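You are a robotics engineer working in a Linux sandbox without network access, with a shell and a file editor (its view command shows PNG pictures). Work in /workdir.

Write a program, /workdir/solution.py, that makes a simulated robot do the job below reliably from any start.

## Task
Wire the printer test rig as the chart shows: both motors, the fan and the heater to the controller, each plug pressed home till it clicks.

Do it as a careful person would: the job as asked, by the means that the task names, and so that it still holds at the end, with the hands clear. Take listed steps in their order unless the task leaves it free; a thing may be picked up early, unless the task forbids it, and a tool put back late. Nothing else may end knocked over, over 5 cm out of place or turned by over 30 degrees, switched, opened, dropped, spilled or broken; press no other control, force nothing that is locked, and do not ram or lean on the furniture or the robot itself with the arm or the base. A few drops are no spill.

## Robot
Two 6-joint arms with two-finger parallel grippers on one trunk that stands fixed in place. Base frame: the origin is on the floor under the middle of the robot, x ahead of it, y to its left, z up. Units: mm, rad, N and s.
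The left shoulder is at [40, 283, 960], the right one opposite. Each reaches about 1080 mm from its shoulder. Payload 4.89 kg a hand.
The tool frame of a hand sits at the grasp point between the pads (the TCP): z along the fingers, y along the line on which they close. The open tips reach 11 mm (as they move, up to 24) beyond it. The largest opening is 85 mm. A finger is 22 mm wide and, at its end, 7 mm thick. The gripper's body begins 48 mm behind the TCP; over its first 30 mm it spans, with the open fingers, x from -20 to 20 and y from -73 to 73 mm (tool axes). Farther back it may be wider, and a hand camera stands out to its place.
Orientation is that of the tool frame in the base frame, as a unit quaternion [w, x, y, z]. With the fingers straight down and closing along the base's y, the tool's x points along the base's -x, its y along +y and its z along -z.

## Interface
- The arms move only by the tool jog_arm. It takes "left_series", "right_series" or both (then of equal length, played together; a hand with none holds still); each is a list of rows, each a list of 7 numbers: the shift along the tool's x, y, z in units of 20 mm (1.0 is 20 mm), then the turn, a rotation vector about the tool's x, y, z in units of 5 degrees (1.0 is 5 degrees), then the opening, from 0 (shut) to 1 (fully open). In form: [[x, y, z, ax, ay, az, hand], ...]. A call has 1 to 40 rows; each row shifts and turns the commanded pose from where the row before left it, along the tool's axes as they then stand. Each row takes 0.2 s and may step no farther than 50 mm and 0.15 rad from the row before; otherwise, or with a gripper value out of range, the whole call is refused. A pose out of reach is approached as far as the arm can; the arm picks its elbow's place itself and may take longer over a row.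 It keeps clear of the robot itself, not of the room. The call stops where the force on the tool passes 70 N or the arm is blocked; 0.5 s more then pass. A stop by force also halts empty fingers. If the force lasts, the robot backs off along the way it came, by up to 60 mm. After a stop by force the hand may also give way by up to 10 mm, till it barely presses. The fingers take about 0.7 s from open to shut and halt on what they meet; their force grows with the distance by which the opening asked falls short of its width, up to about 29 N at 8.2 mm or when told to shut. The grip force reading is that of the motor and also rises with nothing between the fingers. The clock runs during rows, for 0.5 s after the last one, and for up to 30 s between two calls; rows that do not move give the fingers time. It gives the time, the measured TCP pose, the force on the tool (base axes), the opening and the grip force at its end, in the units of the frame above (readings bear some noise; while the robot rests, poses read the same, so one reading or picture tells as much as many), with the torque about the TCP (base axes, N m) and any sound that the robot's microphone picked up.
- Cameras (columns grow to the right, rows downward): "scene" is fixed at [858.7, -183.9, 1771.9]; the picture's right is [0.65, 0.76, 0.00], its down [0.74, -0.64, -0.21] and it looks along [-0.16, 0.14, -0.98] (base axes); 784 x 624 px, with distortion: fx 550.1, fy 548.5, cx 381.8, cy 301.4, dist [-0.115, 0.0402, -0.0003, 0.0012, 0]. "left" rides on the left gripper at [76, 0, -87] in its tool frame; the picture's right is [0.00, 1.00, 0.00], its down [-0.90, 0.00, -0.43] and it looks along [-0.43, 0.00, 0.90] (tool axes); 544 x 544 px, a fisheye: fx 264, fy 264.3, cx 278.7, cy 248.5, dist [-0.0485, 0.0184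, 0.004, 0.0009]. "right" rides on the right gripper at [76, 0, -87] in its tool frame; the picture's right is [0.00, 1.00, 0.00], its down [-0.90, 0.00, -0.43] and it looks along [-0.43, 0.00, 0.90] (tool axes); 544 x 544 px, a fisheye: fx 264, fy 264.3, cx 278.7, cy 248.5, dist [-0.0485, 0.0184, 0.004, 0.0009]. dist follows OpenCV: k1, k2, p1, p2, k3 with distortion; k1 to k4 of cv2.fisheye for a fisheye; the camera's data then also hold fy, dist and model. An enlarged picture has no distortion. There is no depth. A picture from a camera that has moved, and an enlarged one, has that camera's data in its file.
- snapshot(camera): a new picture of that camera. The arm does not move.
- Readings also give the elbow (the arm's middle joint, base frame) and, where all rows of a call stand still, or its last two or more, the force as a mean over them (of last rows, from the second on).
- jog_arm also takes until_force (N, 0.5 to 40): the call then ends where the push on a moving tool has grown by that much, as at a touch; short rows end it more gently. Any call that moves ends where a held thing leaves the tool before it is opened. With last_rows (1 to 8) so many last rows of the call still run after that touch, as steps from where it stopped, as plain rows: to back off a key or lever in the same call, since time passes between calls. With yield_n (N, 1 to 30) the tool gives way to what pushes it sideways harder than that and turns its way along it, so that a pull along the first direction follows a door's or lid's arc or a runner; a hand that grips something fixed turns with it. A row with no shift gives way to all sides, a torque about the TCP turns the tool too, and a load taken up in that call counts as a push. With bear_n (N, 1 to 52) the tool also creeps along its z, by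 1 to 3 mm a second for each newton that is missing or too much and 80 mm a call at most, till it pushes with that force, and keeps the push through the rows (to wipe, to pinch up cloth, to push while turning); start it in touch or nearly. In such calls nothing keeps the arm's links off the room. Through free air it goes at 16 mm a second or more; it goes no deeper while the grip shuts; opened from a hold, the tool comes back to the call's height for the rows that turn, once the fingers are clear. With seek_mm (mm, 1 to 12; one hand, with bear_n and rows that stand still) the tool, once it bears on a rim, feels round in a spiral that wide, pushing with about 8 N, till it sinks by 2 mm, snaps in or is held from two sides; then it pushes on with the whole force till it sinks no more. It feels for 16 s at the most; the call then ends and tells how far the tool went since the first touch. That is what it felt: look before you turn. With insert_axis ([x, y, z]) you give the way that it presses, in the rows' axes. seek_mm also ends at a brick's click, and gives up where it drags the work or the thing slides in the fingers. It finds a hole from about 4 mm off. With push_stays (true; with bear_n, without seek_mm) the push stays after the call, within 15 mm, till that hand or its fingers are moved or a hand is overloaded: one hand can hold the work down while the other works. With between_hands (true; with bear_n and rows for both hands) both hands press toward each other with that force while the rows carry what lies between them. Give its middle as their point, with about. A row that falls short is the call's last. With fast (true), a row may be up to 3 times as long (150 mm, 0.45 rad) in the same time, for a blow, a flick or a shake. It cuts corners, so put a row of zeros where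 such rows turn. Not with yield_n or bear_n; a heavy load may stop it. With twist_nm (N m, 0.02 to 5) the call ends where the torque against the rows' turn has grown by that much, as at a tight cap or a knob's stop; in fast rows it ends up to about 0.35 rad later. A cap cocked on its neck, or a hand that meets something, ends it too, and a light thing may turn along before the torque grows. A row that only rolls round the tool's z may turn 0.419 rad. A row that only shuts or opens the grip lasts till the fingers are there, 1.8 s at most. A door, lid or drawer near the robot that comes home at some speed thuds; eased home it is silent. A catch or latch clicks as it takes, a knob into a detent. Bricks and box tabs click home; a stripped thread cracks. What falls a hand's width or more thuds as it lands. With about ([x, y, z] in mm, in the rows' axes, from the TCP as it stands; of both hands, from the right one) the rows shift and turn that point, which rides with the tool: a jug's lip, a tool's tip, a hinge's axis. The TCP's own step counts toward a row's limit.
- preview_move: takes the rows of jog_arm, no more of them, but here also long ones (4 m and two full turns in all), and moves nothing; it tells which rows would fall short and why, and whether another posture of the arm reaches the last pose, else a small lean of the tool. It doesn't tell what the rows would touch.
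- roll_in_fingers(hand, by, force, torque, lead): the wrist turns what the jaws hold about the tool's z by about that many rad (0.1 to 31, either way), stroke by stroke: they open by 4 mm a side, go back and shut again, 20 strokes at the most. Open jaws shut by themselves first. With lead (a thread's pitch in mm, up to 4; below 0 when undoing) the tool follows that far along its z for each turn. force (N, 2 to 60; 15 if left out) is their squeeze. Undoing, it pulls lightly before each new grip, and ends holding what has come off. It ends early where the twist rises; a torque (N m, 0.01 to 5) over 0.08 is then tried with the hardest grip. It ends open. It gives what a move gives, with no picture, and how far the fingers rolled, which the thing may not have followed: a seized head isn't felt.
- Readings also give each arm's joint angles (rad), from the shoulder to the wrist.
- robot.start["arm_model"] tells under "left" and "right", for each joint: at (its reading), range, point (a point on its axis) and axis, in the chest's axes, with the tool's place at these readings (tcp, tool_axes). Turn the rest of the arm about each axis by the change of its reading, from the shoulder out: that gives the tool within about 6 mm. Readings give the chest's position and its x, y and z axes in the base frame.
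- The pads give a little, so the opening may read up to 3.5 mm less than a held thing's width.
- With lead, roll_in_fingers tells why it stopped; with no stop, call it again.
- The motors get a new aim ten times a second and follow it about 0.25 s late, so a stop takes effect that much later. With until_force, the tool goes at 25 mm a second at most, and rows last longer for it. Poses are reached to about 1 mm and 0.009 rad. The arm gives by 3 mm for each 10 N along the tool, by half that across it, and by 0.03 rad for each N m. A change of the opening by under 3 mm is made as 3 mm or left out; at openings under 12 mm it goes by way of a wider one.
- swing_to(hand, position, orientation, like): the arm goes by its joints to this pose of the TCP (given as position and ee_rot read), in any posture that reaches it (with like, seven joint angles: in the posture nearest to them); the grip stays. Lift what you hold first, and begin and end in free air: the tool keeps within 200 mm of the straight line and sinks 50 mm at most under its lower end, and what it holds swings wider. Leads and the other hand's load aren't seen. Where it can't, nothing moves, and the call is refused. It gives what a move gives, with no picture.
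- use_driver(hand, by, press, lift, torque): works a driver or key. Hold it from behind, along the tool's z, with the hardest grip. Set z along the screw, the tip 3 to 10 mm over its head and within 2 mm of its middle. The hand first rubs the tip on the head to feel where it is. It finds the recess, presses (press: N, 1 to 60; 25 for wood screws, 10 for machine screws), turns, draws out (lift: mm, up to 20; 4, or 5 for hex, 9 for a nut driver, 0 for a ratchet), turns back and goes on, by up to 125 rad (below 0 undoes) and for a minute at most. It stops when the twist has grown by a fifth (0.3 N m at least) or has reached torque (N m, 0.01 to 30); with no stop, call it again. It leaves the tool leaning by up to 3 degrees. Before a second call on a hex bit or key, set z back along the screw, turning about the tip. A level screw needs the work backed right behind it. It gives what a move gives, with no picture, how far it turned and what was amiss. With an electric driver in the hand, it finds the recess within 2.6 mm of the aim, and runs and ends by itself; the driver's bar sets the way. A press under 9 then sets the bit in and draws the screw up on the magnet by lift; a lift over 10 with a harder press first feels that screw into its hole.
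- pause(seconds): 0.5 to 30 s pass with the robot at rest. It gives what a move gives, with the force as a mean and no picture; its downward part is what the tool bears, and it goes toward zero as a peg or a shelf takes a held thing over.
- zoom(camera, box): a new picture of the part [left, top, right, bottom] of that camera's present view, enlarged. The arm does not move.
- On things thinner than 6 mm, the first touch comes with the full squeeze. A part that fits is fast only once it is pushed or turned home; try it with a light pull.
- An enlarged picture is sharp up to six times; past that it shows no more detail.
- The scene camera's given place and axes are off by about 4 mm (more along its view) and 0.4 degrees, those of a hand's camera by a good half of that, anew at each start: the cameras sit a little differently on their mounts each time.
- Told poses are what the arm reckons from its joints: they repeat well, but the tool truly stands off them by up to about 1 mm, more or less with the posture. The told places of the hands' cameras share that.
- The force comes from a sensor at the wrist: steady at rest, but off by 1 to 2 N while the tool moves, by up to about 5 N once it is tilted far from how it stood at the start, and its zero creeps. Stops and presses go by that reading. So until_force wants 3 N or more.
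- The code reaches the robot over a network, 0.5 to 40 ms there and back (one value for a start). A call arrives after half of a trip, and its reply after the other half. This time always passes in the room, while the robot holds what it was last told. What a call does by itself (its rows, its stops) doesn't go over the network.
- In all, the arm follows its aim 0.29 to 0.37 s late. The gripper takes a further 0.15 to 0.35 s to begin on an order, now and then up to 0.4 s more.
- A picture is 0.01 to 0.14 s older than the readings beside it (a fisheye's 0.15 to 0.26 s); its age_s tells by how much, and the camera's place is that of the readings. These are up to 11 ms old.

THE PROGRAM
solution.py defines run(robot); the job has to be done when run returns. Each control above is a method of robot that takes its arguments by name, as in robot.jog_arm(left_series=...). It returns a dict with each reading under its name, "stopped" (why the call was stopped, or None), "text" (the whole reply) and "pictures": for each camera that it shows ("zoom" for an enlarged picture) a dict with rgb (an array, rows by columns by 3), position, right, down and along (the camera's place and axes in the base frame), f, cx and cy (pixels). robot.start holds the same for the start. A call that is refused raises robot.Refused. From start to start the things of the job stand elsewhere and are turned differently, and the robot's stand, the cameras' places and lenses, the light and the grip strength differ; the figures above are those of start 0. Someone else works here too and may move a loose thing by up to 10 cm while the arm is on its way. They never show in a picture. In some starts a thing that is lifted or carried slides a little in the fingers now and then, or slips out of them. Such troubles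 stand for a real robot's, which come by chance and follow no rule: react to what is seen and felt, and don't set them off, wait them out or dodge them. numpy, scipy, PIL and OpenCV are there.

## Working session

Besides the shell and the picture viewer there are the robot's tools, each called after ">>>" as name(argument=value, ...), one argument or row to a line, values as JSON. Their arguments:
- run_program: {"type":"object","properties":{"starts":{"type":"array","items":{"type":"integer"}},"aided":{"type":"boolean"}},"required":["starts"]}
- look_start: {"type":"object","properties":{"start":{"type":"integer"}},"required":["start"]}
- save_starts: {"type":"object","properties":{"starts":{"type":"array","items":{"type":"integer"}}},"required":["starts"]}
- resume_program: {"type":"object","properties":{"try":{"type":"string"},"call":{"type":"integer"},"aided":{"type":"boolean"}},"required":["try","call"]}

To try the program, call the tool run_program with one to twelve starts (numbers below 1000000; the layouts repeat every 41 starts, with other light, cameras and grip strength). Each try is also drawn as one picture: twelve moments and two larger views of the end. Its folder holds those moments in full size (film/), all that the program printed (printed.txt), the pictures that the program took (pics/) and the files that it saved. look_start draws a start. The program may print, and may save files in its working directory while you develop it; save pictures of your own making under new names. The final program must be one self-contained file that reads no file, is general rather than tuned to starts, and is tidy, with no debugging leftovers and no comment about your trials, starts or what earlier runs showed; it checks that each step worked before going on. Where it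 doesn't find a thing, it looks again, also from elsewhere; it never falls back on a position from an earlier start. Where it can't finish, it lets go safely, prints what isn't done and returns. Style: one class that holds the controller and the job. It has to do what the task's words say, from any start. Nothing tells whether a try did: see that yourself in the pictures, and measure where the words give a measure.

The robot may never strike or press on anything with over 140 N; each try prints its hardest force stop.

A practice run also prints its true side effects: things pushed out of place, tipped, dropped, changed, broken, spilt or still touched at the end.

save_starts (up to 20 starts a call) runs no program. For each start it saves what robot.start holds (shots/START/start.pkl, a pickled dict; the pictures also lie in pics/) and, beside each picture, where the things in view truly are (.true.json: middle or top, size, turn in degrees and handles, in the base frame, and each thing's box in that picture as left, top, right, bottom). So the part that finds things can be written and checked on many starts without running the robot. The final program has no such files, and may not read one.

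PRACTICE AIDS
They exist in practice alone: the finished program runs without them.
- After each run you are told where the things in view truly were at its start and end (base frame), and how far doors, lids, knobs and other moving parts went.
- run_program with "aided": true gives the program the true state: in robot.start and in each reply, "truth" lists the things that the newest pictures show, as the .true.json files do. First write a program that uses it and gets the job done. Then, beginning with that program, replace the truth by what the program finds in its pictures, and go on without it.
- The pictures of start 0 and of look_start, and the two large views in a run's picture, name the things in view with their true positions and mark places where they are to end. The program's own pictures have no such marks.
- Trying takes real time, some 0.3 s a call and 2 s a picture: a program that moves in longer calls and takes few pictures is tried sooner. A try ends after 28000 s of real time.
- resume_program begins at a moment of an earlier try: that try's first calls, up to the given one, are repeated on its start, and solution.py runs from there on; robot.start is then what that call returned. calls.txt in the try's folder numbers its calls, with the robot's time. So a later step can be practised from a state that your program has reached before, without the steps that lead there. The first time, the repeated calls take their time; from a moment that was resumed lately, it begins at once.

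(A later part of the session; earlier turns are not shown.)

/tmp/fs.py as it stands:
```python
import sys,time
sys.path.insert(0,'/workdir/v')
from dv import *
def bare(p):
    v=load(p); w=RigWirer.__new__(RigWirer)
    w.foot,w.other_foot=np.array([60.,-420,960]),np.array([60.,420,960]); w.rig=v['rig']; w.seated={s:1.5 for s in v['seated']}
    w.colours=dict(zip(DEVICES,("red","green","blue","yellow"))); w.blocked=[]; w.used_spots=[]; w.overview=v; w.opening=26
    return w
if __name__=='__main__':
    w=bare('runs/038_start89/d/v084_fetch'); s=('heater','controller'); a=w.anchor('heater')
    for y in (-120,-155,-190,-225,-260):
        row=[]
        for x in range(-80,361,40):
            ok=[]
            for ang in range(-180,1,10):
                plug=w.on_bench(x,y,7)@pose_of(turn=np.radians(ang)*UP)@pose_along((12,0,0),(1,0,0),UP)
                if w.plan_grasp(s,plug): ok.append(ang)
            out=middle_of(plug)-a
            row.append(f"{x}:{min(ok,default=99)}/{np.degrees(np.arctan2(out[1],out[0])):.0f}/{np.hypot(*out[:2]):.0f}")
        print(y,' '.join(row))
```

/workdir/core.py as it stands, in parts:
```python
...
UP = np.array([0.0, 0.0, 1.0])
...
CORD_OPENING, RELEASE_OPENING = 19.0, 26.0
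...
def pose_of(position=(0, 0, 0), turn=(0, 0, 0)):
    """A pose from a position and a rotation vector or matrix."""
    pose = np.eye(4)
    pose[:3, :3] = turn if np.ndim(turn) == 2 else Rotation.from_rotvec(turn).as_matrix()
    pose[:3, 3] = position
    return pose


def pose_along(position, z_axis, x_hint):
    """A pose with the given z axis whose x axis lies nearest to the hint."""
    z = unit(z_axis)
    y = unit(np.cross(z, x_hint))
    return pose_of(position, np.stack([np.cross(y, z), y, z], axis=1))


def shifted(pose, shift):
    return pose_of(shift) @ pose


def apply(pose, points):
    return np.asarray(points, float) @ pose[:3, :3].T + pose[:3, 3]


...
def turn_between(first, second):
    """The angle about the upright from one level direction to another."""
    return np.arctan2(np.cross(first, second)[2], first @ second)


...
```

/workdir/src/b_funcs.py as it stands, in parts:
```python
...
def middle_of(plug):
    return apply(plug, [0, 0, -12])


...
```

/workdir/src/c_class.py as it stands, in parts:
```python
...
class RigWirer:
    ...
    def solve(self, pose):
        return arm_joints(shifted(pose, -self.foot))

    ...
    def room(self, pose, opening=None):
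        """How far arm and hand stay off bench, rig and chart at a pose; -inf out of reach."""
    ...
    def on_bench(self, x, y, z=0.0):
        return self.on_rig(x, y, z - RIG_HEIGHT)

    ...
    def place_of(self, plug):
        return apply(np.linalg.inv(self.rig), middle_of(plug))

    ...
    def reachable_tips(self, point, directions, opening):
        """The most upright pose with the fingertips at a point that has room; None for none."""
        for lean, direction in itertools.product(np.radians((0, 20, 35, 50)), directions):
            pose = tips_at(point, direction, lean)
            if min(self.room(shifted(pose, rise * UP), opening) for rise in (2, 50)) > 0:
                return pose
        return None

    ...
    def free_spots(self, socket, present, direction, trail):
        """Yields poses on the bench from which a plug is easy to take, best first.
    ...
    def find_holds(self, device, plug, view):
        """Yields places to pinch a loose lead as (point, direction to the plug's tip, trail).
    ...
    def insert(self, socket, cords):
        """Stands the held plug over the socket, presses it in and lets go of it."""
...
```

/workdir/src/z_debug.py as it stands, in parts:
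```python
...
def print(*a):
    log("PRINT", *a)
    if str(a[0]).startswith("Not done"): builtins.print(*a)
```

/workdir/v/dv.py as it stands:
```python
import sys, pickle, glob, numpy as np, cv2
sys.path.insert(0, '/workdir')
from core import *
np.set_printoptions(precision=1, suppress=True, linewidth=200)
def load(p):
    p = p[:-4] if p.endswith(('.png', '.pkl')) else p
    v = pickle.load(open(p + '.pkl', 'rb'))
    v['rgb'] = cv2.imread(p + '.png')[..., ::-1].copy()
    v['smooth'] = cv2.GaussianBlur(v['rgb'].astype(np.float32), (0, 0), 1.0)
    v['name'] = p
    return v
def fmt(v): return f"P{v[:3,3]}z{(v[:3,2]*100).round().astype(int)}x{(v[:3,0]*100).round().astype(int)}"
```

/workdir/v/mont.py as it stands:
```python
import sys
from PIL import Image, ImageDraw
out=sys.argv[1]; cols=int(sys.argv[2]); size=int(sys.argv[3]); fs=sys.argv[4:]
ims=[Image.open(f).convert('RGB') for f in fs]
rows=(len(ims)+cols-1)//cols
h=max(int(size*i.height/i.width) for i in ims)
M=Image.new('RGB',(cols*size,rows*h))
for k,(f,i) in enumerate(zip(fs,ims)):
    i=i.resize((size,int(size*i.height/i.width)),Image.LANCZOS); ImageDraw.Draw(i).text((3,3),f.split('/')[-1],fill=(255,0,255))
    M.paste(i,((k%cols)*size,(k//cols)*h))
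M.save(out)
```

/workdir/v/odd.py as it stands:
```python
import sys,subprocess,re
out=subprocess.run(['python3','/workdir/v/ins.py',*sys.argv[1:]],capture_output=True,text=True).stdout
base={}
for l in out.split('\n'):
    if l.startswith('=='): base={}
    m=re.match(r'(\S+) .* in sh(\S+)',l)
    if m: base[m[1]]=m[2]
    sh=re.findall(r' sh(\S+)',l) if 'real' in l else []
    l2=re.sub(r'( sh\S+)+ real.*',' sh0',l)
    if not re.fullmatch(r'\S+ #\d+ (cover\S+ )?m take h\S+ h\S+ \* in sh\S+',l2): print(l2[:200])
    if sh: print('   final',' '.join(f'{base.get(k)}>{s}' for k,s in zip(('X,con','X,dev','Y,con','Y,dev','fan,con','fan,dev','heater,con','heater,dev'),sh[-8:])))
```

>>> run_program(
  starts=[133,171,174,130,127,128,131,132,134,135,136,137],
  aided=true,
)

```text
start 133: the program ran to its end; ended at 696 s after 435 calls; force stops 0; side effects: none; picture: runs/043_start133/film.png
truly, at the start (base frame, mm): red lead middle [478.0, -34.0, 743.0]; red plug middle [369.0, -63.0, 747.0], turned 3.0 degrees; red plug middle [366.0, -19.0, 747.0], turned 12.0 degrees; green lead middle [591.0, 97.0, 743.0]; green plug middle [503.0, 33.0, 747.0], turned 28.0 degrees; green plug middle [479.0, 70.0, 747.0], turned 68.0 degrees; blue lead middle [843.0, 2.0, 742.0]; blue plug middle [943.0, -47.0, 746.0], turned 124.0 degrees; blue plug middle [954.0, -4.0, 746.0], turned 171.0 degrees; yellow lead middle [923.0, 110.0, 743.0]; yellow plug middle [1007.0, 126.0, 746.0], turned -13.0 degrees; yellow plug middle [1014.0, 169.0, 746.0], turned -102.0 degrees; wiring chart middle [773.0, 440.0, 873.0], turned -6.0 degrees
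truly, at the end (base frame, mm): red lead middle [554.0, 209.0, 829.0]; red plug middle [620.0, 182.0, 790.0], turned 0.0 degrees; red plug middle [445.0, 182.0, 790.0], turned 0.0 degrees; green lead middle [610.0, 205.0, 882.0]; green plug middle [660.0, 182.0, 790.0], turned 0.0 degrees; green plug middle [530.0, 182.0, 791.0], turned -1.0 degrees; blue lead middle [759.0, 240.0, 819.0]; blue plug middle [700.0, 181.0, 792.0], turned -150.0 degrees; blue plug middle [830.0, 181.0, 792.0], turned -89.0 degrees; yellow lead middle [802.0, 204.0, 850.0]; yellow plug middle [740.0, 181.0, 792.0], turned -30.0 degrees; yellow plug middle [915.0, 181.0, 793.0], turned -110.0 degrees

start 171: the program ran to its end; ended at 730 s after 458 calls; force stops 0; side effects: none; picture: runs/043_start171/film.png
truly, at the start (base frame, mm): red lead middle [518.0, -13.0, 744.0]; red plug middle [405.0, -25.0, 747.0], turned 25.0 degrees; red plug middle [409.0, 19.0, 748.0], turned -5.0 degrees; green lead middle [430.0, 51.0, 743.0]; green plug middle [318.0, 65.0, 747.0], turned -44.0 degrees; green plug middle [331.0, 107.0, 747.0], turned -7.0 degrees; blue lead middle [758.0, 23.0, 742.0]; blue plug middle [860.0, -22.0, 746.0], turned 126.0 degrees; blue plug middle [870.0, 21.0, 746.0], turned -118.0 degrees; yellow lead middle [892.0, 35.0, 742.0]; yellow plug middle [993.0, -20.0, 746.0], turned 129.0 degrees; yellow plug middle [990.0, 24.0, 746.0], turned -128.0 degrees; wiring chart middle [568.0, 457.0, 873.0], turned -1.0 degrees
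truly, at the end (base frame, mm): red lead middle [556.0, 208.0, 822.0]; red plug middle [620.0, 182.0, 791.0], turned 0.0 degrees; red plug middle [445.0, 182.0, 790.0], turned 0.0 degrees; green lead middle [622.0, 235.0, 824.0]; green plug middle [660.0, 182.0, 790.0], turned 0.0 degrees; green plug middle [530.0, 182.0, 790.0], turned 0.0 degrees; blue lead middle [756.0, 236.0, 823.0]; blue plug middle [830.0, 182.0, 792.0], turned -89.0 degrees; blue plug middle [700.0, 181.0, 792.0], turned 31.0 degrees; yellow lead middle [825.0, 189.0, 820.0]; yellow plug middle [740.0, 181.0, 793.0], turned -145.0 degrees; yellow plug middle [915.0, 181.0, 792.0], turned -129.0 degrees

start 174: the program ran to its end; ended at 929 s after 631 calls; force stops 0; side effects: none; picture: runs/043_start174/film.png
truly, at the start (base frame, mm): red lead middle [478.0, -34.0, 743.0]; red plug middle [369.0, -63.0, 747.0], turned 3.0 degrees; red plug middle [366.0, -19.0, 747.0], turned 12.0 degrees; green lead middle [591.0, 97.0, 743.0]; green plug middle [503.0, 33.0, 747.0], turned 28.0 degrees; green plug middle [479.0, 70.0, 747.0], turned 68.0 degrees; blue lead middle [843.0, 2.0, 742.0]; blue plug middle [943.0, -47.0, 746.0], turned 124.0 degrees; blue plug middle [954.0, -4.0, 746.0], turned 171.0 degrees; yellow lead middle [923.0, 110.0, 743.0]; yellow plug middle [1007.0, 126.0, 746.0], turned -13.0 degrees; yellow plug middle [1014.0, 169.0, 746.0], turned -102.0 degrees; wiring chart middle [773.0, 440.0, 873.0], turned -6.0 degrees
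truly, at the end (base frame, mm): red lead middle [541.0, 192.0, 885.0]; red plug middle [620.0, 182.0, 790.0], turned 0.0 degrees; red plug middle [445.0, 182.0, 790.0], turned 0.0 degrees; green lead middle [605.0, 237.0, 815.0]; green plug middle [660.0, 182.0, 790.0], turned 179.0 degrees; green plug middle [530.0, 182.0, 790.0], turned 0.0 degrees; blue lead middle [758.0, 241.0, 817.0]; blue plug middle [700.0, 182.0, 792.0], turned -151.0 degrees; blue plug middle [830.0, 182.0, 792.0], turned -89.0 degrees; yellow lead middle [850.0, 170.0, 812.0]; yellow plug middle [915.0, 181.0, 792.0], turned 65.0 degrees; yellow plug middle [740.0, 181.0, 793.0], turned 61.0 degrees

start 130: the program ran to its end; ended at 710 s after 455 calls; force stops 0; side effects: none; picture: runs/043_start130/film.png
truly, at the start (base frame, mm): red lead middle [518.0, -13.0, 744.0]; red plug middle [405.0, -25.0, 747.0], turned 25.0 degrees; red plug middle [409.0, 19.0, 748.0], turned -5.0 degrees; green lead middle [430.0, 51.0, 743.0]; green plug middle [318.0, 65.0, 747.0], turned -44.0 degrees; green plug middle [331.0, 107.0, 747.0], turned -7.0 degrees; blue lead middle [758.0, 23.0, 742.0]; blue plug middle [860.0, -22.0, 746.0], turned 126.0 degrees; blue plug middle [870.0, 21.0, 746.0], turned -118.0 degrees; yellow lead middle [892.0, 35.0, 742.0]; yellow plug middle [993.0, -20.0, 746.0], turned 129.0 degrees; yellow plug middle [990.0, 24.0, 746.0], turned -128.0 degrees; wiring chart middle [568.0, 457.0, 873.0], turned -1.0 degrees
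truly, at the end (base frame, mm): red lead middle [556.0, 209.0, 824.0]; red plug middle [620.0, 182.0, 790.0], turned 1.0 degrees; red plug middle [445.0, 182.0, 791.0], turned 0.0 degrees; green lead middle [622.0, 236.0, 828.0]; green plug middle [660.0, 182.0, 790.0], turned 0.0 degrees; green plug middle [530.0, 182.0, 790.0], turned 0.0 degrees; blue lead middle [756.0, 237.0, 817.0]; blue plug middle [830.0, 182.0, 792.0], turned -90.0 degrees; blue plug middle [700.0, 182.0, 792.0], turned -149.0 degrees; yellow lead middle [806.0, 199.0, 814.0]; yellow plug middle [740.0, 182.0, 792.0], turned -31.0 degrees; yellow plug middle [915.0, 182.0, 792.0], turned -128.0 degrees

start 127: the program ran to its end; ended at 611 s after 400 calls; force stops 0; side effects: none; picture: runs/043_start127/film.png
truly, at the start (base frame, mm): red lead middle [494.0, -182.0, 743.0]; red plug middle [382.0, -176.0, 747.0], turned -15.0 degrees; red plug middle [392.0, -133.0, 747.0], turned -5.0 degrees; green lead middle [373.0, -85.0, 743.0]; green plug middle [264.0, -52.0, 747.0], turned -36.0 degrees; green plug middle [286.0, -14.0, 747.0], turned -21.0 degrees; blue lead middle [852.0, -114.0, 742.0]; blue plug middle [950.0, -167.0, 746.0], turned 121.0 degrees; blue plug middle [963.0, -125.0, 746.0], turned 168.0 degrees; yellow lead middle [761.0, -38.0, 742.0]; yellow plug middle [867.0, -74.0, 746.0], turned -171.0 degrees; yellow plug middle [872.0, -30.0, 746.0], turned 167.0 degrees; wiring chart middle [631.0, 337.0, 873.0], turned 3.0 degrees
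truly, at the end (base frame, mm): red lead middle [505.0, 109.0, 828.0]; red plug middle [570.0, 82.0, 790.0], turned -1.0 degrees; red plug middle [395.0, 82.0, 790.0], turned 0.0 degrees; green lead middle [569.0, 138.0, 837.0]; green plug middle [610.0, 82.0, 791.0], turned 0.0 degrees; green plug middle [480.0, 82.0, 791.0], turned 0.0 degrees; blue lead middle [700.0, 142.0, 822.0]; blue plug middle [650.0, 82.0, 792.0], turned -89.0 degrees; blue plug middle [780.0, 82.0, 792.0], turned -90.0 degrees; yellow lead middle [774.0, 138.0, 840.0]; yellow plug middle [690.0, 82.0, 792.0], turned -150.0 degrees; yellow plug middle [865.0, 81.0, 792.0], turned -60.0 degrees

start 128: the program ran to its end; ended at 553 s after 370 calls; force stops 0; side effects: none; picture: runs/043_start128/film.png
truly, at the start (base frame, mm): red lead middle [427.0, -252.0, 743.0]; red plug middle [316.0, -229.0, 747.0], turned -23.0 degrees; red plug middle [333.0, -189.0, 747.0], turned -14.0 degrees; green lead middle [375.0, -96.0, 743.0]; green plug middle [262.0, -96.0, 747.0], turned -18.0 degrees; green plug middle [271.0, -53.0, 747.0], turned -1.0 degrees; blue lead middle [719.0, -212.0, 742.0]; blue plug middle [823.0, -251.0, 746.0], turned 128.0 degrees; blue plug middle [831.0, -208.0, 746.0], turned 175.0 degrees; yellow lead middle [809.0, -101.0, 742.0]; yellow plug middle [908.0, -148.0, 746.0], turned -176.0 degrees; yellow plug middle [921.0, -106.0, 746.0], turned 154.0 degrees; wiring chart middle [632.0, 242.0, 873.0], turned -2.0 degrees
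truly, at the end (base frame, mm): red lead middle [491.0, -11.0, 885.0]; red plug middle [570.0, -18.0, 791.0], turned 0.0 degrees; red plug middle [395.0, -18.0, 790.0], turned 0.0 degrees; green lead middle [574.0, 30.0, 817.0]; green plug middle [610.0, -18.0, 791.0], turned 1.0 degrees; green plug middle [480.0, -18.0, 790.0], turned 0.0 degrees; blue lead middle [710.0, 45.0, 828.0]; blue plug middle [650.0, -18.0, 792.0], turned -151.0 degrees; blue plug middle [780.0, -18.0, 792.0], turned -91.0 degrees; yellow lead middle [760.0, -14.0, 804.0]; yellow plug middle [690.0, -18.0, 792.0], turned -150.0 degrees; yellow plug middle [865.0, -18.0, 792.0], turned -90.0 degrees

start 131: the program ran to its end; ended at 558 s after 374 calls; force stops 0; side effects: none; picture: runs/043_start131/film.png
truly, at the start (base frame, mm): red lead middle [381.0, -98.0, 743.0]; red plug middle [272.0, -130.0, 747.0], turned 5.0 degrees; red plug middle [268.0, -86.0, 747.0], turned 12.0 degrees; green lead middle [548.0, -97.0, 743.0]; green plug middle [441.0, -60.0, 747.0], turned -53.0 degrees; green plug middle [463.0, -22.0, 747.0], turned -20.0 degrees; blue lead middle [772.0, -44.0, 743.0]; blue plug middle [844.0, -128.0, 746.0], turned 50.0 degrees; blue plug middle [872.0, -95.0, 746.0], turned -40.0 degrees; yellow lead middle [847.0, -42.0, 742.0]; yellow plug middle [958.0, -53.0, 746.0], turned 99.0 degrees; yellow plug middle [952.0, -10.0, 746.0], turned 142.0 degrees; wiring chart middle [584.0, 324.0, 873.0], turned -1.0 degrees
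truly, at the end (base frame, mm): red lead middle [506.0, 109.0, 821.0]; red plug middle [570.0, 82.0, 790.0], turned 0.0 degrees; red plug middle [395.0, 82.0, 791.0], turned 0.0 degrees; green lead middle [560.0, 118.0, 875.0]; green plug middle [610.0, 82.0, 791.0], turned 0.0 degrees; green plug middle [480.0, 82.0, 791.0], turned 0.0 degrees; blue lead middle [710.0, 140.0, 816.0]; blue plug middle [650.0, 81.0, 792.0], turned -167.0 degrees; blue plug middle [780.0, 82.0, 792.0], turned -90.0 degrees; yellow lead middle [760.0, 81.0, 803.0]; yellow plug middle [690.0, 82.0, 792.0], turned -149.0 degrees; yellow plug middle [865.0, 82.0, 792.0], turned -90.0 degrees

start 132: the program ran to its end; ended at 568 s after 372 calls; force stops 0; side effects: none; picture: runs/043_start132/film.png
truly, at the start (base frame, mm): red lead middle [548.0, -135.0, 743.0]; red plug middle [437.0, -154.0, 747.0], turned -2.0 degrees; red plug middle [438.0, -110.0, 747.0], turned 7.0 degrees; green lead middle [387.0, 11.0, 743.0]; green plug middle [287.0, 16.0, 747.0], turned -7.0 degrees; green plug middle [283.0, 60.0, 747.0], turned 59.0 degrees; blue lead middle [749.0, -63.0, 742.0]; blue plug middle [828.0, -142.0, 746.0], turned 104.0 degrees; blue plug middle [852.0, -105.0, 746.0], turned 151.0 degrees; yellow lead middle [848.0, -3.0, 742.0]; yellow plug middle [945.0, -58.0, 746.0], turned 178.0 degrees; yellow plug middle [959.0, -16.0, 746.0], turned 156.0 degrees; wiring chart middle [690.0, 360.0, 873.0], turned -1.0 degrees
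truly, at the end (base frame, mm): red lead middle [507.0, 106.0, 809.0]; red plug middle [570.0, 82.0, 790.0], turned 1.0 degrees; red plug middle [395.0, 82.0, 790.0], turned 0.0 degrees; green lead middle [566.0, 119.0, 814.0]; green plug middle [610.0, 82.0, 790.0], turned 0.0 degrees; green plug middle [480.0, 82.0, 791.0], turned 0.0 degrees; blue lead middle [709.0, 141.0, 817.0]; blue plug middle [650.0, 82.0, 792.0], turned -150.0 degrees; blue plug middle [780.0, 82.0, 792.0], turned -90.0 degrees; yellow lead middle [761.0, 79.0, 804.0]; yellow plug middle [690.0, 81.0, 793.0], turned -151.0 degrees; yellow plug middle [865.0, 82.0, 792.0], turned -90.0 degrees

start 134: the program ran to its end; ended at 571 s after 374 calls; force stops 0; side effects: none; picture: runs/043_start134/film.png
truly, at the start (base frame, mm): red lead middle [385.0, -260.0, 743.0]; red plug middle [276.0, -228.0, 747.0], turned -28.0 degrees; red plug middle [297.0, -189.0, 747.0], turned -19.0 degrees; green lead middle [386.0, -81.0, 743.0]; green plug middle [297.0, -119.0, 747.0], turned 19.0 degrees; green plug middle [270.0, -83.0, 747.0], turned 143.0 degrees; blue lead middle [884.0, -263.0, 742.0]; blue plug middle [991.0, -231.0, 746.0], turned 166.0 degrees; blue plug middle [971.0, -192.0, 746.0], turned -147.0 degrees; yellow lead middle [835.0, -103.0, 742.0]; yellow plug middle [944.0, -128.0, 746.0], turned -166.0 degrees; yellow plug middle [945.0, -84.0, 746.0], turned 172.0 degrees; wiring chart middle [656.0, 227.0, 873.0], turned 1.0 degrees
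truly, at the end (base frame, mm): red lead middle [492.0, -2.0, 883.0]; red plug middle [570.0, -18.0, 790.0], turned 0.0 degrees; red plug middle [395.0, -18.0, 790.0], turned 0.0 degrees; green lead middle [555.0, 31.0, 816.0]; green plug middle [610.0, -18.0, 791.0], turned -180.0 degrees; green plug middle [480.0, -18.0, 791.0], turned 1.0 degrees; blue lead middle [733.0, -39.0, 801.0]; blue plug middle [650.0, -18.0, 792.0], turned -151.0 degrees; blue plug middle [780.0, -18.0, 792.0], turned -120.0 degrees; yellow lead middle [765.0, -31.0, 806.0]; yellow plug middle [690.0, -18.0, 792.0], turned -150.0 degrees; yellow plug middle [865.0, -18.0, 792.0], turned -86.0 degrees

start 135: the program ran to its end; ended at 538 s after 371 calls; force stops 0; side effects: none; picture: runs/043_start135/film.png
truly, at the start (base frame, mm): red lead middle [474.0, -120.0, 743.0]; red plug middle [376.0, -177.0, 747.0], turned 18.0 degrees; red plug middle [362.0, -135.0, 747.0], turned 27.0 degrees; green lead middle [530.0, -17.0, 743.0]; green plug middle [422.0, -50.0, 747.0], turned -1.0 degrees; green plug middle [418.0, -7.0, 747.0], turned 17.0 degrees; blue lead middle [758.0, -181.0, 742.0]; blue plug middle [869.0, -190.0, 746.0], turned 145.0 degrees; blue plug middle [864.0, -146.0, 746.0], turned -168.0 degrees; yellow lead middle [749.0, 4.0, 742.0]; yellow plug middle [841.0, -50.0, 746.0], turned 153.0 degrees; yellow plug middle [862.0, -11.0, 746.0], turned 156.0 degrees; wiring chart middle [713.0, 328.0, 873.0], turned 0.0 degrees
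truly, at the end (base frame, mm): red lead middle [496.0, 130.0, 854.0]; red plug middle [570.0, 82.0, 790.0], turned -1.0 degrees; red plug middle [395.0, 82.0, 790.0], turned 0.0 degrees; green lead middle [551.0, 140.0, 817.0]; green plug middle [610.0, 82.0, 790.0], turned 180.0 degrees; green plug middle [480.0, 82.0, 790.0], turned -2.0 degrees; blue lead middle [711.0, 144.0, 834.0]; blue plug middle [650.0, 82.0, 792.0], turned -151.0 degrees; blue plug middle [780.0, 81.0, 792.0], turned -86.0 degrees; yellow lead middle [772.0, 137.0, 849.0]; yellow plug middle [690.0, 82.0, 792.0], turned -153.0 degrees; yellow plug middle [865.0, 81.0, 792.0], turned -89.0 degrees

start 136: the program ran to its end; ended at 565 s after 373 calls; force stops 0; side effects: none; picture: runs/043_start136/film.png
truly, at the start (base frame, mm): red lead middle [535.0, -92.0, 744.0]; red plug middle [441.0, -151.0, 747.0], turned 85.0 degrees; red plug middle [424.0, -118.0, 748.0], turned 28.0 degrees; green lead middle [513.0, -57.0, 743.0]; green plug middle [401.0, -64.0, 747.0], turned 113.0 degrees; green plug middle [407.0, -20.0, 747.0], turned 103.0 degrees; blue lead middle [742.0, -150.0, 742.0]; blue plug middle [853.0, -163.0, 746.0], turned 143.0 degrees; blue plug middle [849.0, -119.0, 746.0], turned -170.0 degrees; yellow lead middle [792.0, -15.0, 742.0]; yellow plug middle [896.0, -55.0, 746.0], turned -173.0 degrees; yellow plug middle [903.0, -11.0, 746.0], turned 165.0 degrees; wiring chart middle [657.0, 322.0, 873.0], turned -1.0 degrees
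truly, at the end (base frame, mm): red lead middle [505.0, 110.0, 821.0]; red plug middle [570.0, 82.0, 790.0], turned 0.0 degrees; red plug middle [395.0, 82.0, 791.0], turned 0.0 degrees; green lead middle [553.0, 137.0, 813.0]; green plug middle [610.0, 82.0, 790.0], turned 180.0 degrees; green plug middle [480.0, 82.0, 790.0], turned 1.0 degrees; blue lead middle [710.0, 140.0, 821.0]; blue plug middle [650.0, 82.0, 792.0], turned -163.0 degrees; blue plug middle [780.0, 82.0, 792.0], turned -87.0 degrees; yellow lead middle [765.0, 98.0, 805.0]; yellow plug middle [690.0, 81.0, 792.0], turned -122.0 degrees; yellow plug middle [865.0, 81.0, 792.0], turned -85.0 degrees

start 137: the program ran to its end; ended at 783 s after 496 calls; force stops 0; side effects: none; picture: runs/043_start137/film.png
truly, at the start (base frame, mm): red lead middle [518.0, -187.0, 743.0]; red plug middle [405.0, -180.0, 747.0], turned -15.0 degrees; red plug middle [416.0, -138.0, 747.0], turned -6.0 degrees; green lead middle [511.0, -36.0, 743.0]; green plug middle [401.0, -65.0, 747.0], turned -4.0 degrees; green plug middle [399.0, -21.0, 747.0], turned 14.0 degrees; blue lead middle [950.0, -90.0, 742.0]; blue plug middle [1062.0, -83.0, 746.0], turned 152.0 degrees; blue plug middle [1051.0, -41.0, 746.0], turned -161.0 degrees; yellow lead middle [764.0, -21.0, 742.0]; yellow plug middle [868.0, -60.0, 746.0], turned -173.0 degrees; yellow plug middle [875.0, -16.0, 746.0], turned 165.0 degrees; wiring chart middle [636.0, 351.0, 873.0], turned 2.0 degrees
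truly, at the end (base frame, mm): red lead middle [555.0, 108.0, 825.0]; red plug middle [620.0, 82.0, 791.0], turned 0.0 degrees; red plug middle [445.0, 82.0, 791.0], turned 0.0 degrees; green lead middle [603.0, 136.0, 814.0]; green plug middle [660.0, 82.0, 790.0], turned -180.0 degrees; green plug middle [530.0, 82.0, 790.0], turned 0.0 degrees; blue lead middle [759.0, 140.0, 804.0]; blue plug middle [700.0, 82.0, 792.0], turned -150.0 degrees; blue plug middle [830.0, 82.0, 792.0], turned -86.0 degrees; yellow lead middle [827.0, 140.0, 848.0]; yellow plug middle [740.0, 82.0, 792.0], turned -150.0 degrees; yellow plug middle [915.0, 82.0, 792.0], turned -99.0 degrees
```

```bash
cd /workdir && cp -r src backup/src_043; python3 v/odd.py runs/043_*; python3 /tmp/rel.py runs/043_* | grep ^043
```

```text
== runs/043_start127
fan,con #228 m RELOCATE#237 !'the plug lay awkwardly and was moved')
   final 0.13>0.04 0.13>0.32 0.03>0.24 0.20>0.24 0.88>0.75 0.50>0.45 0.83>0.55 0.57>0.67
== runs/043_start128
   final 0.77>0.46 0.68>0.70 0.72>0.56 0.34>0.53 1.25>0.90 1.56>1.21 1.37>1.31 1.32>1.15
== runs/043_start130
Y,dev #29 m take !'the plug slipped out')
fan,dev #210 m m take h052:.61 h053:.68 * in sh0.54
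fan,con #253 m RELOCATE#262 !'the plug lay awkwardly and was moved')
heater,con #362 m RELOCATE#371 !'the plug lay awkwardly and was moved')
   final 0.12>0.21 0.19>0.36 0.16>0.06 0.09>0.33 0.58>0.57 0.54>0.52 1.28>1.23 0.66>0.20
== runs/043_start131
   final -0.0>0.19 0.26>0.36 0.36>0.36 0.43>0.11 0.38>0.24 0.68>0.65 0.67>0.90 0.66>0.88
== runs/043_start132
Y,con #69 m take h023:.62 h024:.61 SWEEP@025 * in sh-0.0
   final -0.0>-0.4 0.21>0.02 -0.0>0.16 0.02>-0.1 0.80>0.75 0.73>0.54 0.32>0.42 0.49>0.62
== runs/043_start133
heater,dev #269 m m RELOCATE#281 !'the plug lay awkwardly and was moved')
heater,con #342 m RELOCATE#351 !'the plug lay awkwardly and was moved')
   final -0.3>-0.3 -0.2>0.12 -0.0>-0.1 -0.1>-0.1 0.51>0.42 0.42>0.40 0.44>0.46 0.22>0.20
== runs/043_start134
heater,con #307 m take h071:.60 SWEEP@071 h072:.66 SWEEP@073 * in sh0
   final 0.33>0.48 0.50>0.58 0.30>0.51 0.37>0.34 0.94>1.25 0.63>0.39 0.76>1.18 0.71>0.41
== runs/043_start135
   final 0.09>0.32 0.38>0.39 0.13>0.02 0.31>0.15 0.64>0.66 0.71>0.54 0.69>0.70 0.51>0.62
== runs/043_start136
   final -0.3>0.09 0.17>0.30 -0.2>0.01 0.13>-0.1 0.32>0.69 0.30>0.43 0.76>0.66 0.23>0.42
== runs/043_start137
heater,con #308 m take h071:.59 h072:.63 * in sh1.39 sh1.03 sh1.26 sh0.78 sh1.14 sh1.26 sh1.52 sh1.65 sh1.10
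fan,dev #371 sh1.18 PRESS_FROM_BEHIND#377 in sh1.00
heater,con #397 sh1.39 PRESS_FROM_BEHIND#403 in sh1.52 sh0.89 sh0.87 sh0.65 sh0.62 sh1.88 sh1.13 sh1.08 sh1.00
fan,con #446 sh0.99 PRESS_FROM_BEHIND#452 in sh0
   final 1.03>0.74 0.97>1.14 0.77>0.61 1.16>1.00 1.11>1.23 1.00>1.19 1.52>1.37 0.98>1.30
== runs/043_start171
fan,dev #192 m m take h048:.59 h049:.70 * in sh-0.0
fan,con #235 m RELOCATE#244 !'the plug lay awkwardly and was moved')
fan,con #264 m take h062:.62 THUD !'the arm was stopped: stopped in row 9 (right hand): the held thing left the tool;
heater,con #364 m RELOCATE#373 !'the plug lay awkwardly and was moved')
   final -0.5>-0.3 -0.3>-0.3 -0.1>-0.4 -0.0>-0.2 0.27>0.20 -0.0>0.49 0.28>0.11 -0.2>-0.0
== runs/043_start174
heater,dev #271 m m RELOCATE#283 !'the plug lay awkwardly and was moved')
heater,con #343 m RELOCATE#352 !'an awkward plug cannot be reached')
heater,con #363 m RELOCATE#375 !'the fingers missed the lead')
heater,con #390 m RELOCATE#399 !'an awkward plug cannot be reached')
heater,con #410 m RELOCATE#419 !'an awkward plug cannot be reached')
heater,con #430 m RELOCATE#439 !'an awkward plug cannot be reached')
heater,con #450 m RELOCATE#459 !'an awkward plug cannot be reached') sh-0.0 sh-0.0 sh-0.0 sh0.06 sh0.76 sh0.72 sh0.36
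heater,con #491 m RELOCATE#500 !'an awkward plug cannot be reached')
heater,con #511 m RELOCATE#520 !'an awkward plug cannot be reached')
heater,con #531 m RELOCATE#540 !'the plug lay awkwardly and was moved')
   final -0.0>-0.1 -0.0>-0.0 0.05>-0.0 0.14>-0.0 0.77>0.47 0.47>0.63 0.82>0.58 0.26>0.46

043_start127 fan con trail   83 before   -48 plan   -60 got   -63 outward   -76 dist  237 | want-out    16 got-out    13 err    -3 [ 207. -229.] take 
043_start130 fan con trail   98 before   -13 plan   -60 got   -58 outward  -107 dist  234 | want-out    47 got-out    49 err     2 [  80. -223.] take 
043_start130 heat con trail   55 before   -49 plan   -90 got   179 outward  -150 dist  274 | want-out    60 got-out   -31 err   -91 [  -1. -138.] take 
043_start133 heat dev trail  142 before    -9 plan   120 got    18 outward   nan dist  nan | want-out   nan got-out   nan err  -102 [ 179. -126.] take 
043_start133 heat con trail   45 before   174 plan  -150 got  -160 outward  -143 dist  292 | want-out    -7 got-out   -17 err   -10 [   3. -177.] take 
043_start171 fan con trail   42 before   -13 plan   -60 got   -88 outward  -108 dist  242 | want-out    49 got-out    21 err   -28 [  73. -230.] take 
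043_start171 heat con trail   58 before   -49 plan   -90 got   -99 outward  -134 dist  286 | want-out    44 got-out    35 err    -9 [  37. -206.] take 
043_start174 heat dev trail  145 before    -9 plan   -30 got    16 outward   nan dist  nan | want-out   nan got-out   nan err    46 [ 296. -151.] take 
043_start174 heat con trail   41 before   -54 plan   -90 got   -73 outward   -97 dist   87 | want-out     6 got-out    23 err    17 [225. -87.] relo the fingers missed the lea
043_start174 heat con trail    0 before   -73 plan   -90 got   -97 outward  -145 dist  243 | want-out    55 got-out    48 err    -7 [  36. -139.] take 
```

```bash
cd /workdir && grep -v "^    [0-9]" runs/043_start174/log.txt | awk '/#343/{f=1} f' | cut -c1-200 | grep -v "standing_h" | head -150
```

```text
> connect [heater,controller] #343
> cords_on [heater,controller] #344
    pic v074_cords_on
< cords_on 0 0
> fetch [heater,controller] #346
    pic v075_fetch
> measure heater P[920.1  94.3 747.9]z[ 54 -84   0]x[  0   0 100] #349
    pic v076_measure
< fit_plug [P[923.   94.1 747. ]z[ 59 -81   0]x[  0   0 100],0.87]
< measure [P[923.   94.1 747. ]z[ 59 -81   0]x[  0   0 100],{..}]
< finger_room [45.00,45.00]
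> relocate [heater,controller] P[923.   94.1 747. ]z[ 59 -81   0]x[  0   0 100] {..} #352
> plan_relocation [heater,controller] P[923.   94.1 747. ]z[ 59 -81   0]x[  0   0 100] {..} #352
< finger_room [45.00,45.00]
    pic v077_plan_relocation
    pic v078_plan_relocation
    pic v079_plan_relocation
! plan_relocation Setback('an awkward plug cannot be reached')
! relocate Setback('an awkward plug cannot be reached')
! fetch Setback('an awkward plug cannot be reached')
! connect Setback('an awkward plug cannot be reached')
PRINT heater controller: an awkward plug cannot be reached
> recover [heater,controller] #361
> connect [heater,controller] #363
> cords_on [heater,controller] #364
    pic v080_cords_on
< cords_on 0 0
> fetch [heater,controller] #366
    pic v081_fetch
> measure heater P[922.4  94.9 747.9]z[ 61 -79   0]x[  0   0 100] #369
    pic v082_measure
< fit_plug [P[922.9  94.3 747. ]z[ 59 -80   0]x[  0   0 100],0.66]
    pic v083_measure
< fit_plug [P[922.2  93.9 747.2]z[ 59 -81  -5]x[20  8 98],0.98]
< measure [P[922.2  93.9 747.2]z[ 59 -81  -5]x[20  8 98],{..}]
< finger_room [45.00,45.00]
> relocate [heater,controller] P[922.2  93.9 747.2]z[ 59 -81  -5]x[20  8 98] {..} #375
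> plan_relocation [heater,controller] P[922.2  93.9 747.2]z[ 59 -81  -5]x[20  8 98] {..} #375
< finger_room [45.00,45.00]
    pic v084_plan_relocation
    pic v085_plan_relocation
    pic v086_plan_relocation
< plan_relocation [19.00,P[897.  123.6 770.8]z[ 17  75 -64]x[14 63 77],P[906.4 104.9 846.9]z[ 17  75 -64]x[14 63 77],[P[724.5   2.3 847.9]z[-32  69 -64]x[-27  58  77],P[724.5   4.6 794.6]z[-32  69 -64
! relocate Setback('the fingers missed the lead')
! fetch Setback('the fingers missed the lead')
! connect Setback('the fingers missed the lead')
PRINT heater controller: the fingers missed the lead
> recover [heater,controller] #388
> connect [heater,controller] #390
> cords_on [heater,controller] #391
    pic v087_cords_on
< cords_on 0 0
> fetch [heater,controller] #393
    pic v088_fetch
> measure heater P[904.6  95.7 747.9]z[ 26 -97   0]x[  0   0 100] #396
    pic v089_measure
< fit_plug [P[905.   95.3 747. ]z[ 29 -96   0]x[  0   0 100],0.95]
< measure [P[905.   95.3 747. ]z[ 29 -96   0]x[  0   0 100],{..}]
< finger_room [45.00,45.00]
> relocate [heater,controller] P[905.   95.3 747. ]z[ 29 -96   0]x[  0   0 100] {..} #399
> plan_relocation [heater,controller] P[905.   95.3 747. ]z[ 29 -96   0]x[  0   0 100] {..} #399
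< finger_room [45.00,45.00]
    pic v090_plan_relocation
    pic v091_plan_relocation
    pic v092_plan_relocation
! plan_relocation Setback('an awkward plug cannot be reached')
! relocate Setback('an awkward plug cannot be reached')
! fetch Setback('an awkward plug cannot be reached')
! connect Setback('an awkward plug cannot be reached')
PRINT heater controller: an awkward plug cannot be reached
> recover [heater,controller] #408
> connect [heater,controller] #410
> cords_on [heater,controller] #411
    pic v093_cords_on
< cords_on 0 0
> fetch [heater,controller] #413
    pic v094_fetch
> measure heater P[904.6  95.7 747.9]z[ 26 -97   0]x[  0   0 100] #416
    pic v095_measure
< fit_plug [P[905.   95.4 747. ]z[ 29 -96   0]x[  0   0 100],0.95]
< measure [P[905.   95.4 747. ]z[ 29 -96   0]x[  0   0 100],{..}]
< finger_room [45.00,45.00]
> relocate [heater,controller] P[905.   95.4 747. ]z[ 29 -96   0]x[  0   0 100] {..} #419
> plan_relocation [heater,controller] P[905.   95.4 747. ]z[ 29 -96   0]x[  0   0 100] {..} #419
< finger_room [45.00,45.00]
    pic v096_plan_relocation
    pic v097_plan_relocation
    pic v098_plan_relocation
! plan_relocation Setback('an awkward plug cannot be reached')
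! relocate Setback('an awkward plug cannot be reached')
! fetch Setback('an awkward plug cannot be reached')
! connect Setback('an awkward plug cannot be reached')
PRINT heater controller: an awkward plug cannot be reached
> recover [heater,controller] #428
> connect [heater,controller] #430
> cords_on [heater,controller] #431
    pic v099_cords_on
< cords_on 0 0
> fetch [heater,controller] #433
    pic v100_fetch
> measure heater P[904.6  95.7 747.9]z[ 26 -97   0]x[  0   0 100] #436
    pic v101_measure
< fit_plug [P[904.7  95.4 747. ]z[ 29 -96   0]x[  0   0 100],0.94]
< measure [P[904.7  95.4 747. ]z[ 29 -96   0]x[  0   0 100],{..}]
< finger_room [45.00,45.00]
> relocate [heater,controller] P[904.7  95.4 747. ]z[ 29 -96   0]x[  0   0 100] {..} #439
> plan_relocation [heater,controller] P[904.7  95.4 747. ]z[ 29 -96   0]x[  0   0 100] {..} #439
< finger_room [45.00,45.00]
    pic v102_plan_relocation
    pic v103_plan_relocation
    pic v104_plan_relocation
! plan_relocation Setback('an awkward plug cannot be reached')
! relocate Setback('an awkward plug cannot be reached')
! fetch Setback('an awkward plug cannot be reached')
! connect Setback('an awkward plug cannot be reached')
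PRINT heater controller: an awkward plug cannot be reached
> recover [heater,controller] #448
> connect [heater,controller] #450
> cords_on [heater,controller] #451
    pic v105_cords_on
< cords_on 0 0
> fetch [heater,controller] #453
    pic v106_fetch
> measure heater P[904.6  95.7 747.9]z[ 26 -97   0]x[  0   0 100] #456
    pic v107_measure
< fit_plug [P[905.   95.2 747. ]z[ 30 -96   0]x[  0   0 100],1.00]
< measure [P[905.   95.2 747. ]z[ 30 -96   0]x[  0   0 100],{..}]
< finger_room [45.00,45.00]
> relocate [heater,controller] P[905.   95.2 747. ]z[ 30 -96   0]x[  0   0 100] {..} #459
> plan_relocation [heater,controller] P[905.   95.2 747. ]z[ 30 -96   0]x[  0   0 100] {..} #459
< finger_room [45.00,45.00]
    pic v108_plan_relocation
    pic v109_plan_relocation
    pic v110_plan_relocation
! plan_relocation Setback('an awkward plug cannot be reached')
! relocate Setback('an awkward plug cannot be reached')
! fetch Setback('an awkward plug cannot be reached')
! connect Setback('an awkward plug cannot be reached')
PRINT heater controller: an awkward plug cannot be reached
> recover [heater,controller] #468
< fit_plug [P[619.9 181.8 780.8]z[   0    1 -100]x[100   1   0],1.00]
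< fit_plug [P[445.  181.9 780.9]z[   0    0 -100]x[100   0   0],1.00]
< fit_plug [P[659.7 181.8 780.8]z[   0    0 -100]x[100  -1   0],1.00]
< fit_plug [P[529.8 181.7 781. ]z[   0    0 -100]x[100   0   0],1.00]
< fit_plug [P[699.8 181.9 781.7]z[   0    1 -100]x[100   0   0],1.00]
< fit_plug [P[829.8 181.7 781.6]z[   0   -1 -100]x[100   2   0],1.00]
< fit_plug [P[914.9 182.1 781.2]z[   1    2 -100]x[100  10   1],0.89]
> connect [heater,controller] #491
> cords_on [heater,controller] #492
    pic v118_cords_on
```

```bash
cd /workdir && python3 v/mont.py /tmp/m.png 3 520 runs/043_start174/d/v07{7,8,9}_plan_relocation.png runs/043_start174/d/v09{0,1,2}_plan_relocation.png; sed -n 75,150p src/b_funcs.py
```

```text
        if near.sum() < 8 or abs(toward[2]) >= np.hypot(*toward[:2]):
            continue
        axis = unit(level(toward))
        lengthwise, across, up = ((leads - point) @ np.stack([axis, np.cross(UP, axis), UP], 1)).T
        foreign = np.arange(len(leads)) >= len(cord)
        between_fingers = (abs(lengthwise) < 14) & (abs(across) < 19) & (up > -9)
        crowd = np.sum(between_fingers & (foreign | (abs(across) > 5)))
        holds.append((along[index] / 50 + crowd / 7, index, (point, axis, along[index])))
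    return [hold for _, _, hold in sorted(holds)]


def finger_room(view, plug):
    """How far from a lying plug's axis the nearest cord, and the nearest other plug, lie."""
    grid = plane_grid(45, 60, 1.0)[..., [2, 0, 1]] - (0, 0, 20)
    leads = leads_at(view, apply(plug, grid - (2, 0, 0)))
    bodies = cv2.morphologyEx(leads.astype(np.uint8), cv2.MORPH_OPEN, np.ones((8, 8))) > 0
    across, along = abs(grid[..., 1]), grid[..., 2]
    return [across[found & (across > 11) & (along > back) & (along < front)].min(initial=45)
            for found, back, front in ((leads, -32, -6), (bodies, -55, 3))]


def middle_of(plug):
    return apply(plug, [0, 0, -12])


def over_rig(place):
    low, high = RIG_BOXES[0]
    return low[0] < place[0] < high[0] and low[1] < place[1] < high[1]


def crossing(starts, ends):
    """The point nearest to several lines."""
    across = [np.eye(3) - np.outer(*[unit(b - a)] * 2) for a, b in zip(starts, ends)]
    return np.linalg.solve(sum(across), sum(m @ a for m, a in zip(across, starts)))


# Finding the rig and reading the chart

def find_rig(view, centre, half_x, half_y):
    """The rig by its four white blocks and dark controller, as (score, pose)."""
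    step = 2.5
    grid = plane_grid(half_x + 330, half_y + 150, step) + centre
    blue = rectify(view, grid)[..., 2].astype(np.float32)
    seen, light = (blue > 0).astype(np.float32), np.log(blue + 20)
    patch, best = plane_grid(300, 140, step), (-np.inf, None)
    for angle in np.radians(np.arange(-12, 12.1, 1.5)):
        x, y = abs(patch @ heading(angle)), patch @ heading(angle + np.pi / 2)
        row = abs(y + 5) < 22
        blocks, box, gaps, shown = (
            cv2.filter2D(image, -1, (part / part.sum()).astype(np.float32))
            for image, part in ((light, row & (abs(abs(x - 192.5) - 42.5) < 22)),
                                (light, (x < 76) & (abs(y - 30) < 58)),
                                (light, row & ((abs(x - 192) < 12) | (abs(x - 103) < 14))),
                                (seen, row & (x < 260))))
        score = (np.minimum(blocks - box, blocks - gaps) + 0.3 * (blocks - box)) * (shown > 0.99)
        score *= (abs(grid - centre)[..., :2] <= (half_x, half_y)).all(-1)
        if score.max() > best[0]:
            at = np.unravel_index(score.argmax(), score.shape)
            best = (float(score.max()), pose_of(grid[at], angle * UP))
    return best


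def socket_rim(kind):
    """Points on both edges of a socket's metal rim, each with its normal."""
    rim = []
    for grow in (0.0, 0.7):
        if kind == "flat":
            a, b = 6.3 + grow, 4.4 + grow
            for share, side in itertools.product(np.linspace(-0.9, 0.9, 12), (-1, 1)):
                rim += [(share * a, side * b, 0, 1), (side * a, share * b, 1, 0)]
        else:
            rim += [(*(3.2 + grow) * n[:2], *n[:2]) for n in ring(1, 0, 48)]
    return rim


def find_sockets(view, sockets, reach):
```

View /tmp/m.png

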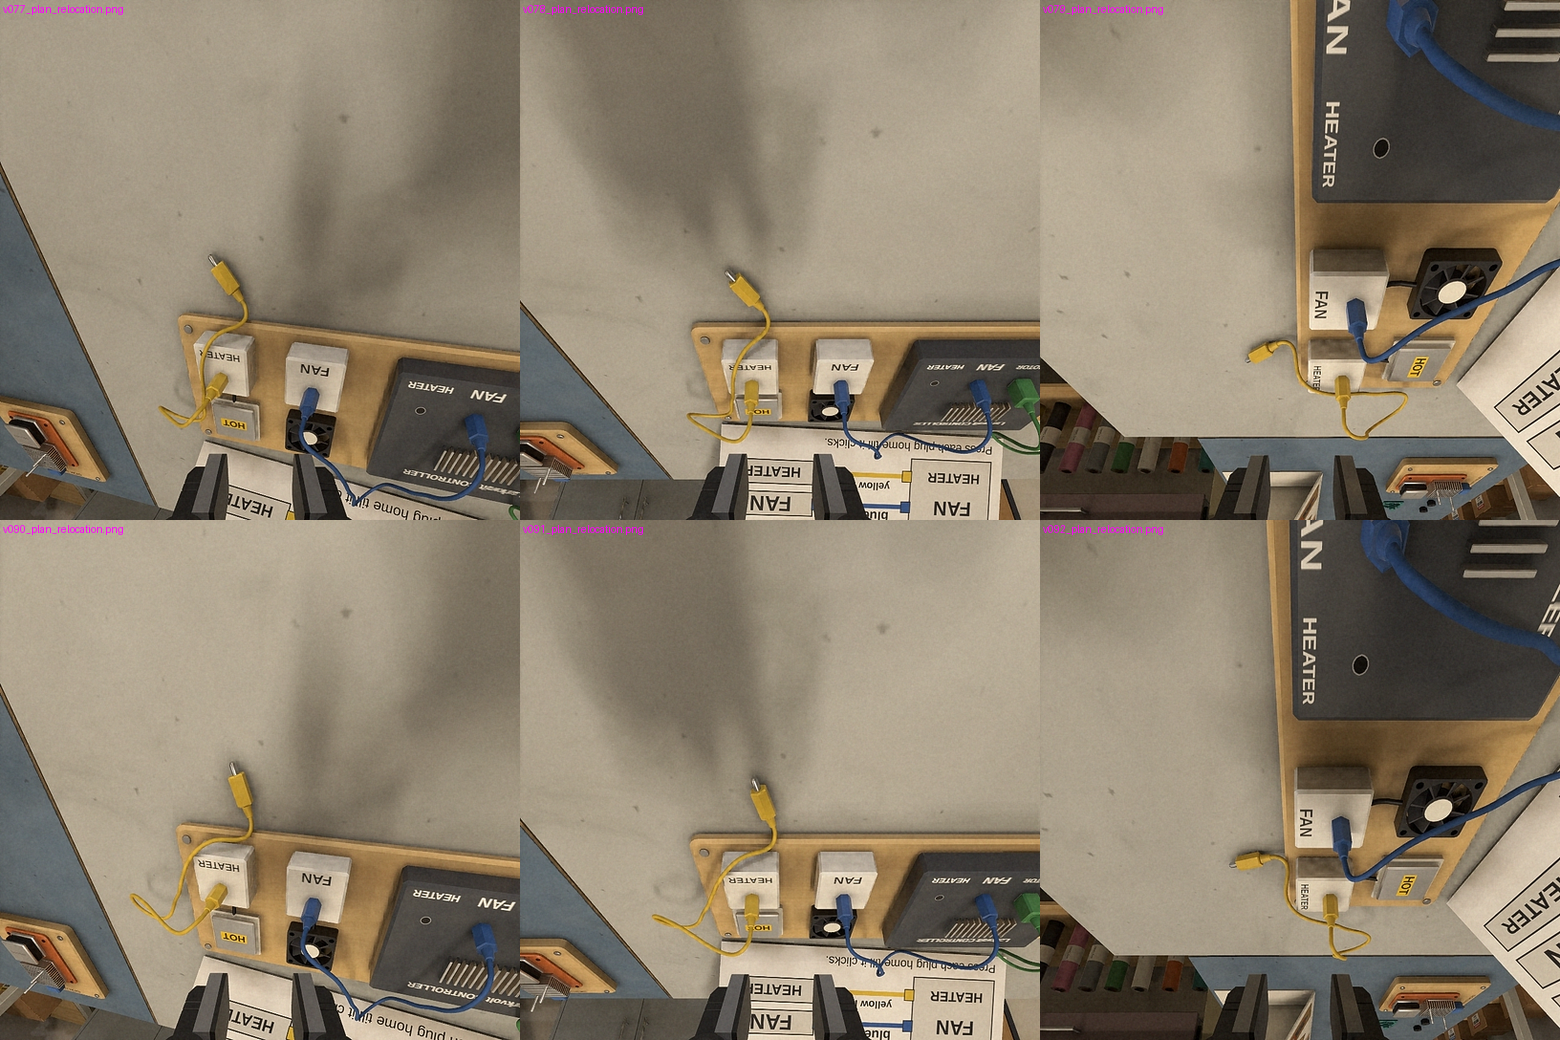

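```bash
cd /workdir && cat > /tmp/t174.py <<'E'
import sys; sys.path.insert(0,'/tmp')
from fs import *
d='runs/043_start174/d/'
for ov,me,pics,p,z in (('v075_fetch','v076_measure',('077','078','079'),(923,94.1,747),(59,-81,0)),('v088_fetch','v089_measure',('090','091','092'),(905,95.3,747),(29,-96,0))):
    w=bare(d+ov); w.used_trails=[]; it=iter([load(d+f'v{x}_plan_relocation') for x in pics])
    w.aim=lambda *a: None; w.look=lambda *a: next(it)
    plug=pose_along(p,z,UP); sock=('heater','controller'); bench=w.on_bench(0,0)[2,3]
    holds=list(w.find_holds('heater',plug,load(d+me)))
    print(len(holds),[round(h[2]) for h in holds])
    for point,axis,trail in holds:
        opening, skew = (CORD_OPENING, 25) if trail else (RELEASE_OPENING, 12)
        turns = np.radians([side + way * skew for way in (0, 1, -1) for side in (0, 180)])
        tips = point - min(8.0, point[2] - bench) * UP
        pinch = w.reachable_tips(tips, np.arctan2(axis[1], axis[0]) + turns, opening)
        if pinch is None: continue
        print(round(trail),point.round(),axis.round(2),pinch[:3,2].round(2),w.solve(pinch))
        height, ahead = np.clip(trail + 35, 70, 170), max(0.5 * trail, trail - 55)
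        for spot in itertools.islice(w.free_spots(sock, middle_of(plug), axis, trail), 8):
            turn = turn_between(axis, spot[:3, 2])
            laid = pose_of(apply(spot, (0, 0, -12 - trail)), turn * UP) @ shifted(pinch, -tips)
            way = [shifted(laid, forward * spot[:3, 2] + up * UP) for forward, up in ((ahead, height), (0.2 * trail + 10, 0.3 * height), (0, 0))]
            print('   ',w.place_of(spot).round(),round(np.degrees(np.arctan2(spot[1,2],spot[0,2]))),[round(float(w.room(q,26)),1) for q in way], w.solve(laid))
        if trail==0: break
    if not any(h[2]==0 for h in holds): print('no body')
E
python3 /tmp/t174.py 2>&1 | head -80
```

```text
71 [68, 50, 52, 154, 162, 165, 169, 175, 191, 193, 202, 203, 209, 211, 217, 222, 230, 217, 225, 218, 228, 225, 229, 230, 226, 224, 226, 226, 223, 221, 206, 229, 211, 218, 216, 206, 222, 224, 205, 214, 203, 221, 222, 209, 212, 228, 213, 206, 208, 209, 215, 216, 214, 208, 204, 224, 215, 209, 209, 211, 213, 218, 208, 214, 219, 212, 217, 213, 221, 218, 0]
63 [49, 59, 63, 52, 43, 130, 136, 138, 139, 201, 203, 208, 207, 214, 201, 197, 228, 185, 187, 208, 218, 212, 204, 229, 228, 217, 219, 217, 213, 228, 221, 207, 201, 210, 215, 221, 222, 224, 225, 227, 226, 214, 223, 224, 210, 199, 221, 208, 214, 224, 216, 217, 224, 217, 205, 209, 216, 228, 230, 225, 219, 222, 0]
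0 [902. 107. 750.] [ 0.3 -1.   0. ] [-0.1  0.8 -0.6] [0.2 1.5 0.2 1.9 0.7 1.8]
    [  40. -190.  -33.] -90 [77.1, 28.1, 7.1] [0.1 0.9 1.7 3.  0.8 2.1]
    [  40. -225.  -33.] -90 [77.1, 28.1, 7.1] [0.1 0.9 1.7 2.9 0.7 2. ]
    [   0. -155.  -33.] -90 [77.1, 28.1, 7.1] [0.2 0.9 1.7 3.1 0.8 2.2]
    [   0. -190.  -33.] -90 [77.1, 28.1, 7.1] [0.1 0.9 1.8 3.  0.8 2.1]
    [   0. -190.  -33.] -150 [-inf, -inf, -inf] None
    [  40. -225.  -33.] -60 [77.1, 28.1, 7.1] [0.1 0.9 1.4 2.  0.7 1.2]
    [   0. -155.  -33.] -60 [77.1, 28.1, 7.1] [0.2 0.9 1.4 2.2 0.7 1.4]
    [   0. -190.  -33.] -60 [77.1, 28.1, 7.1] [0.1 0.9 1.5 2.1 0.7 1.3]
```

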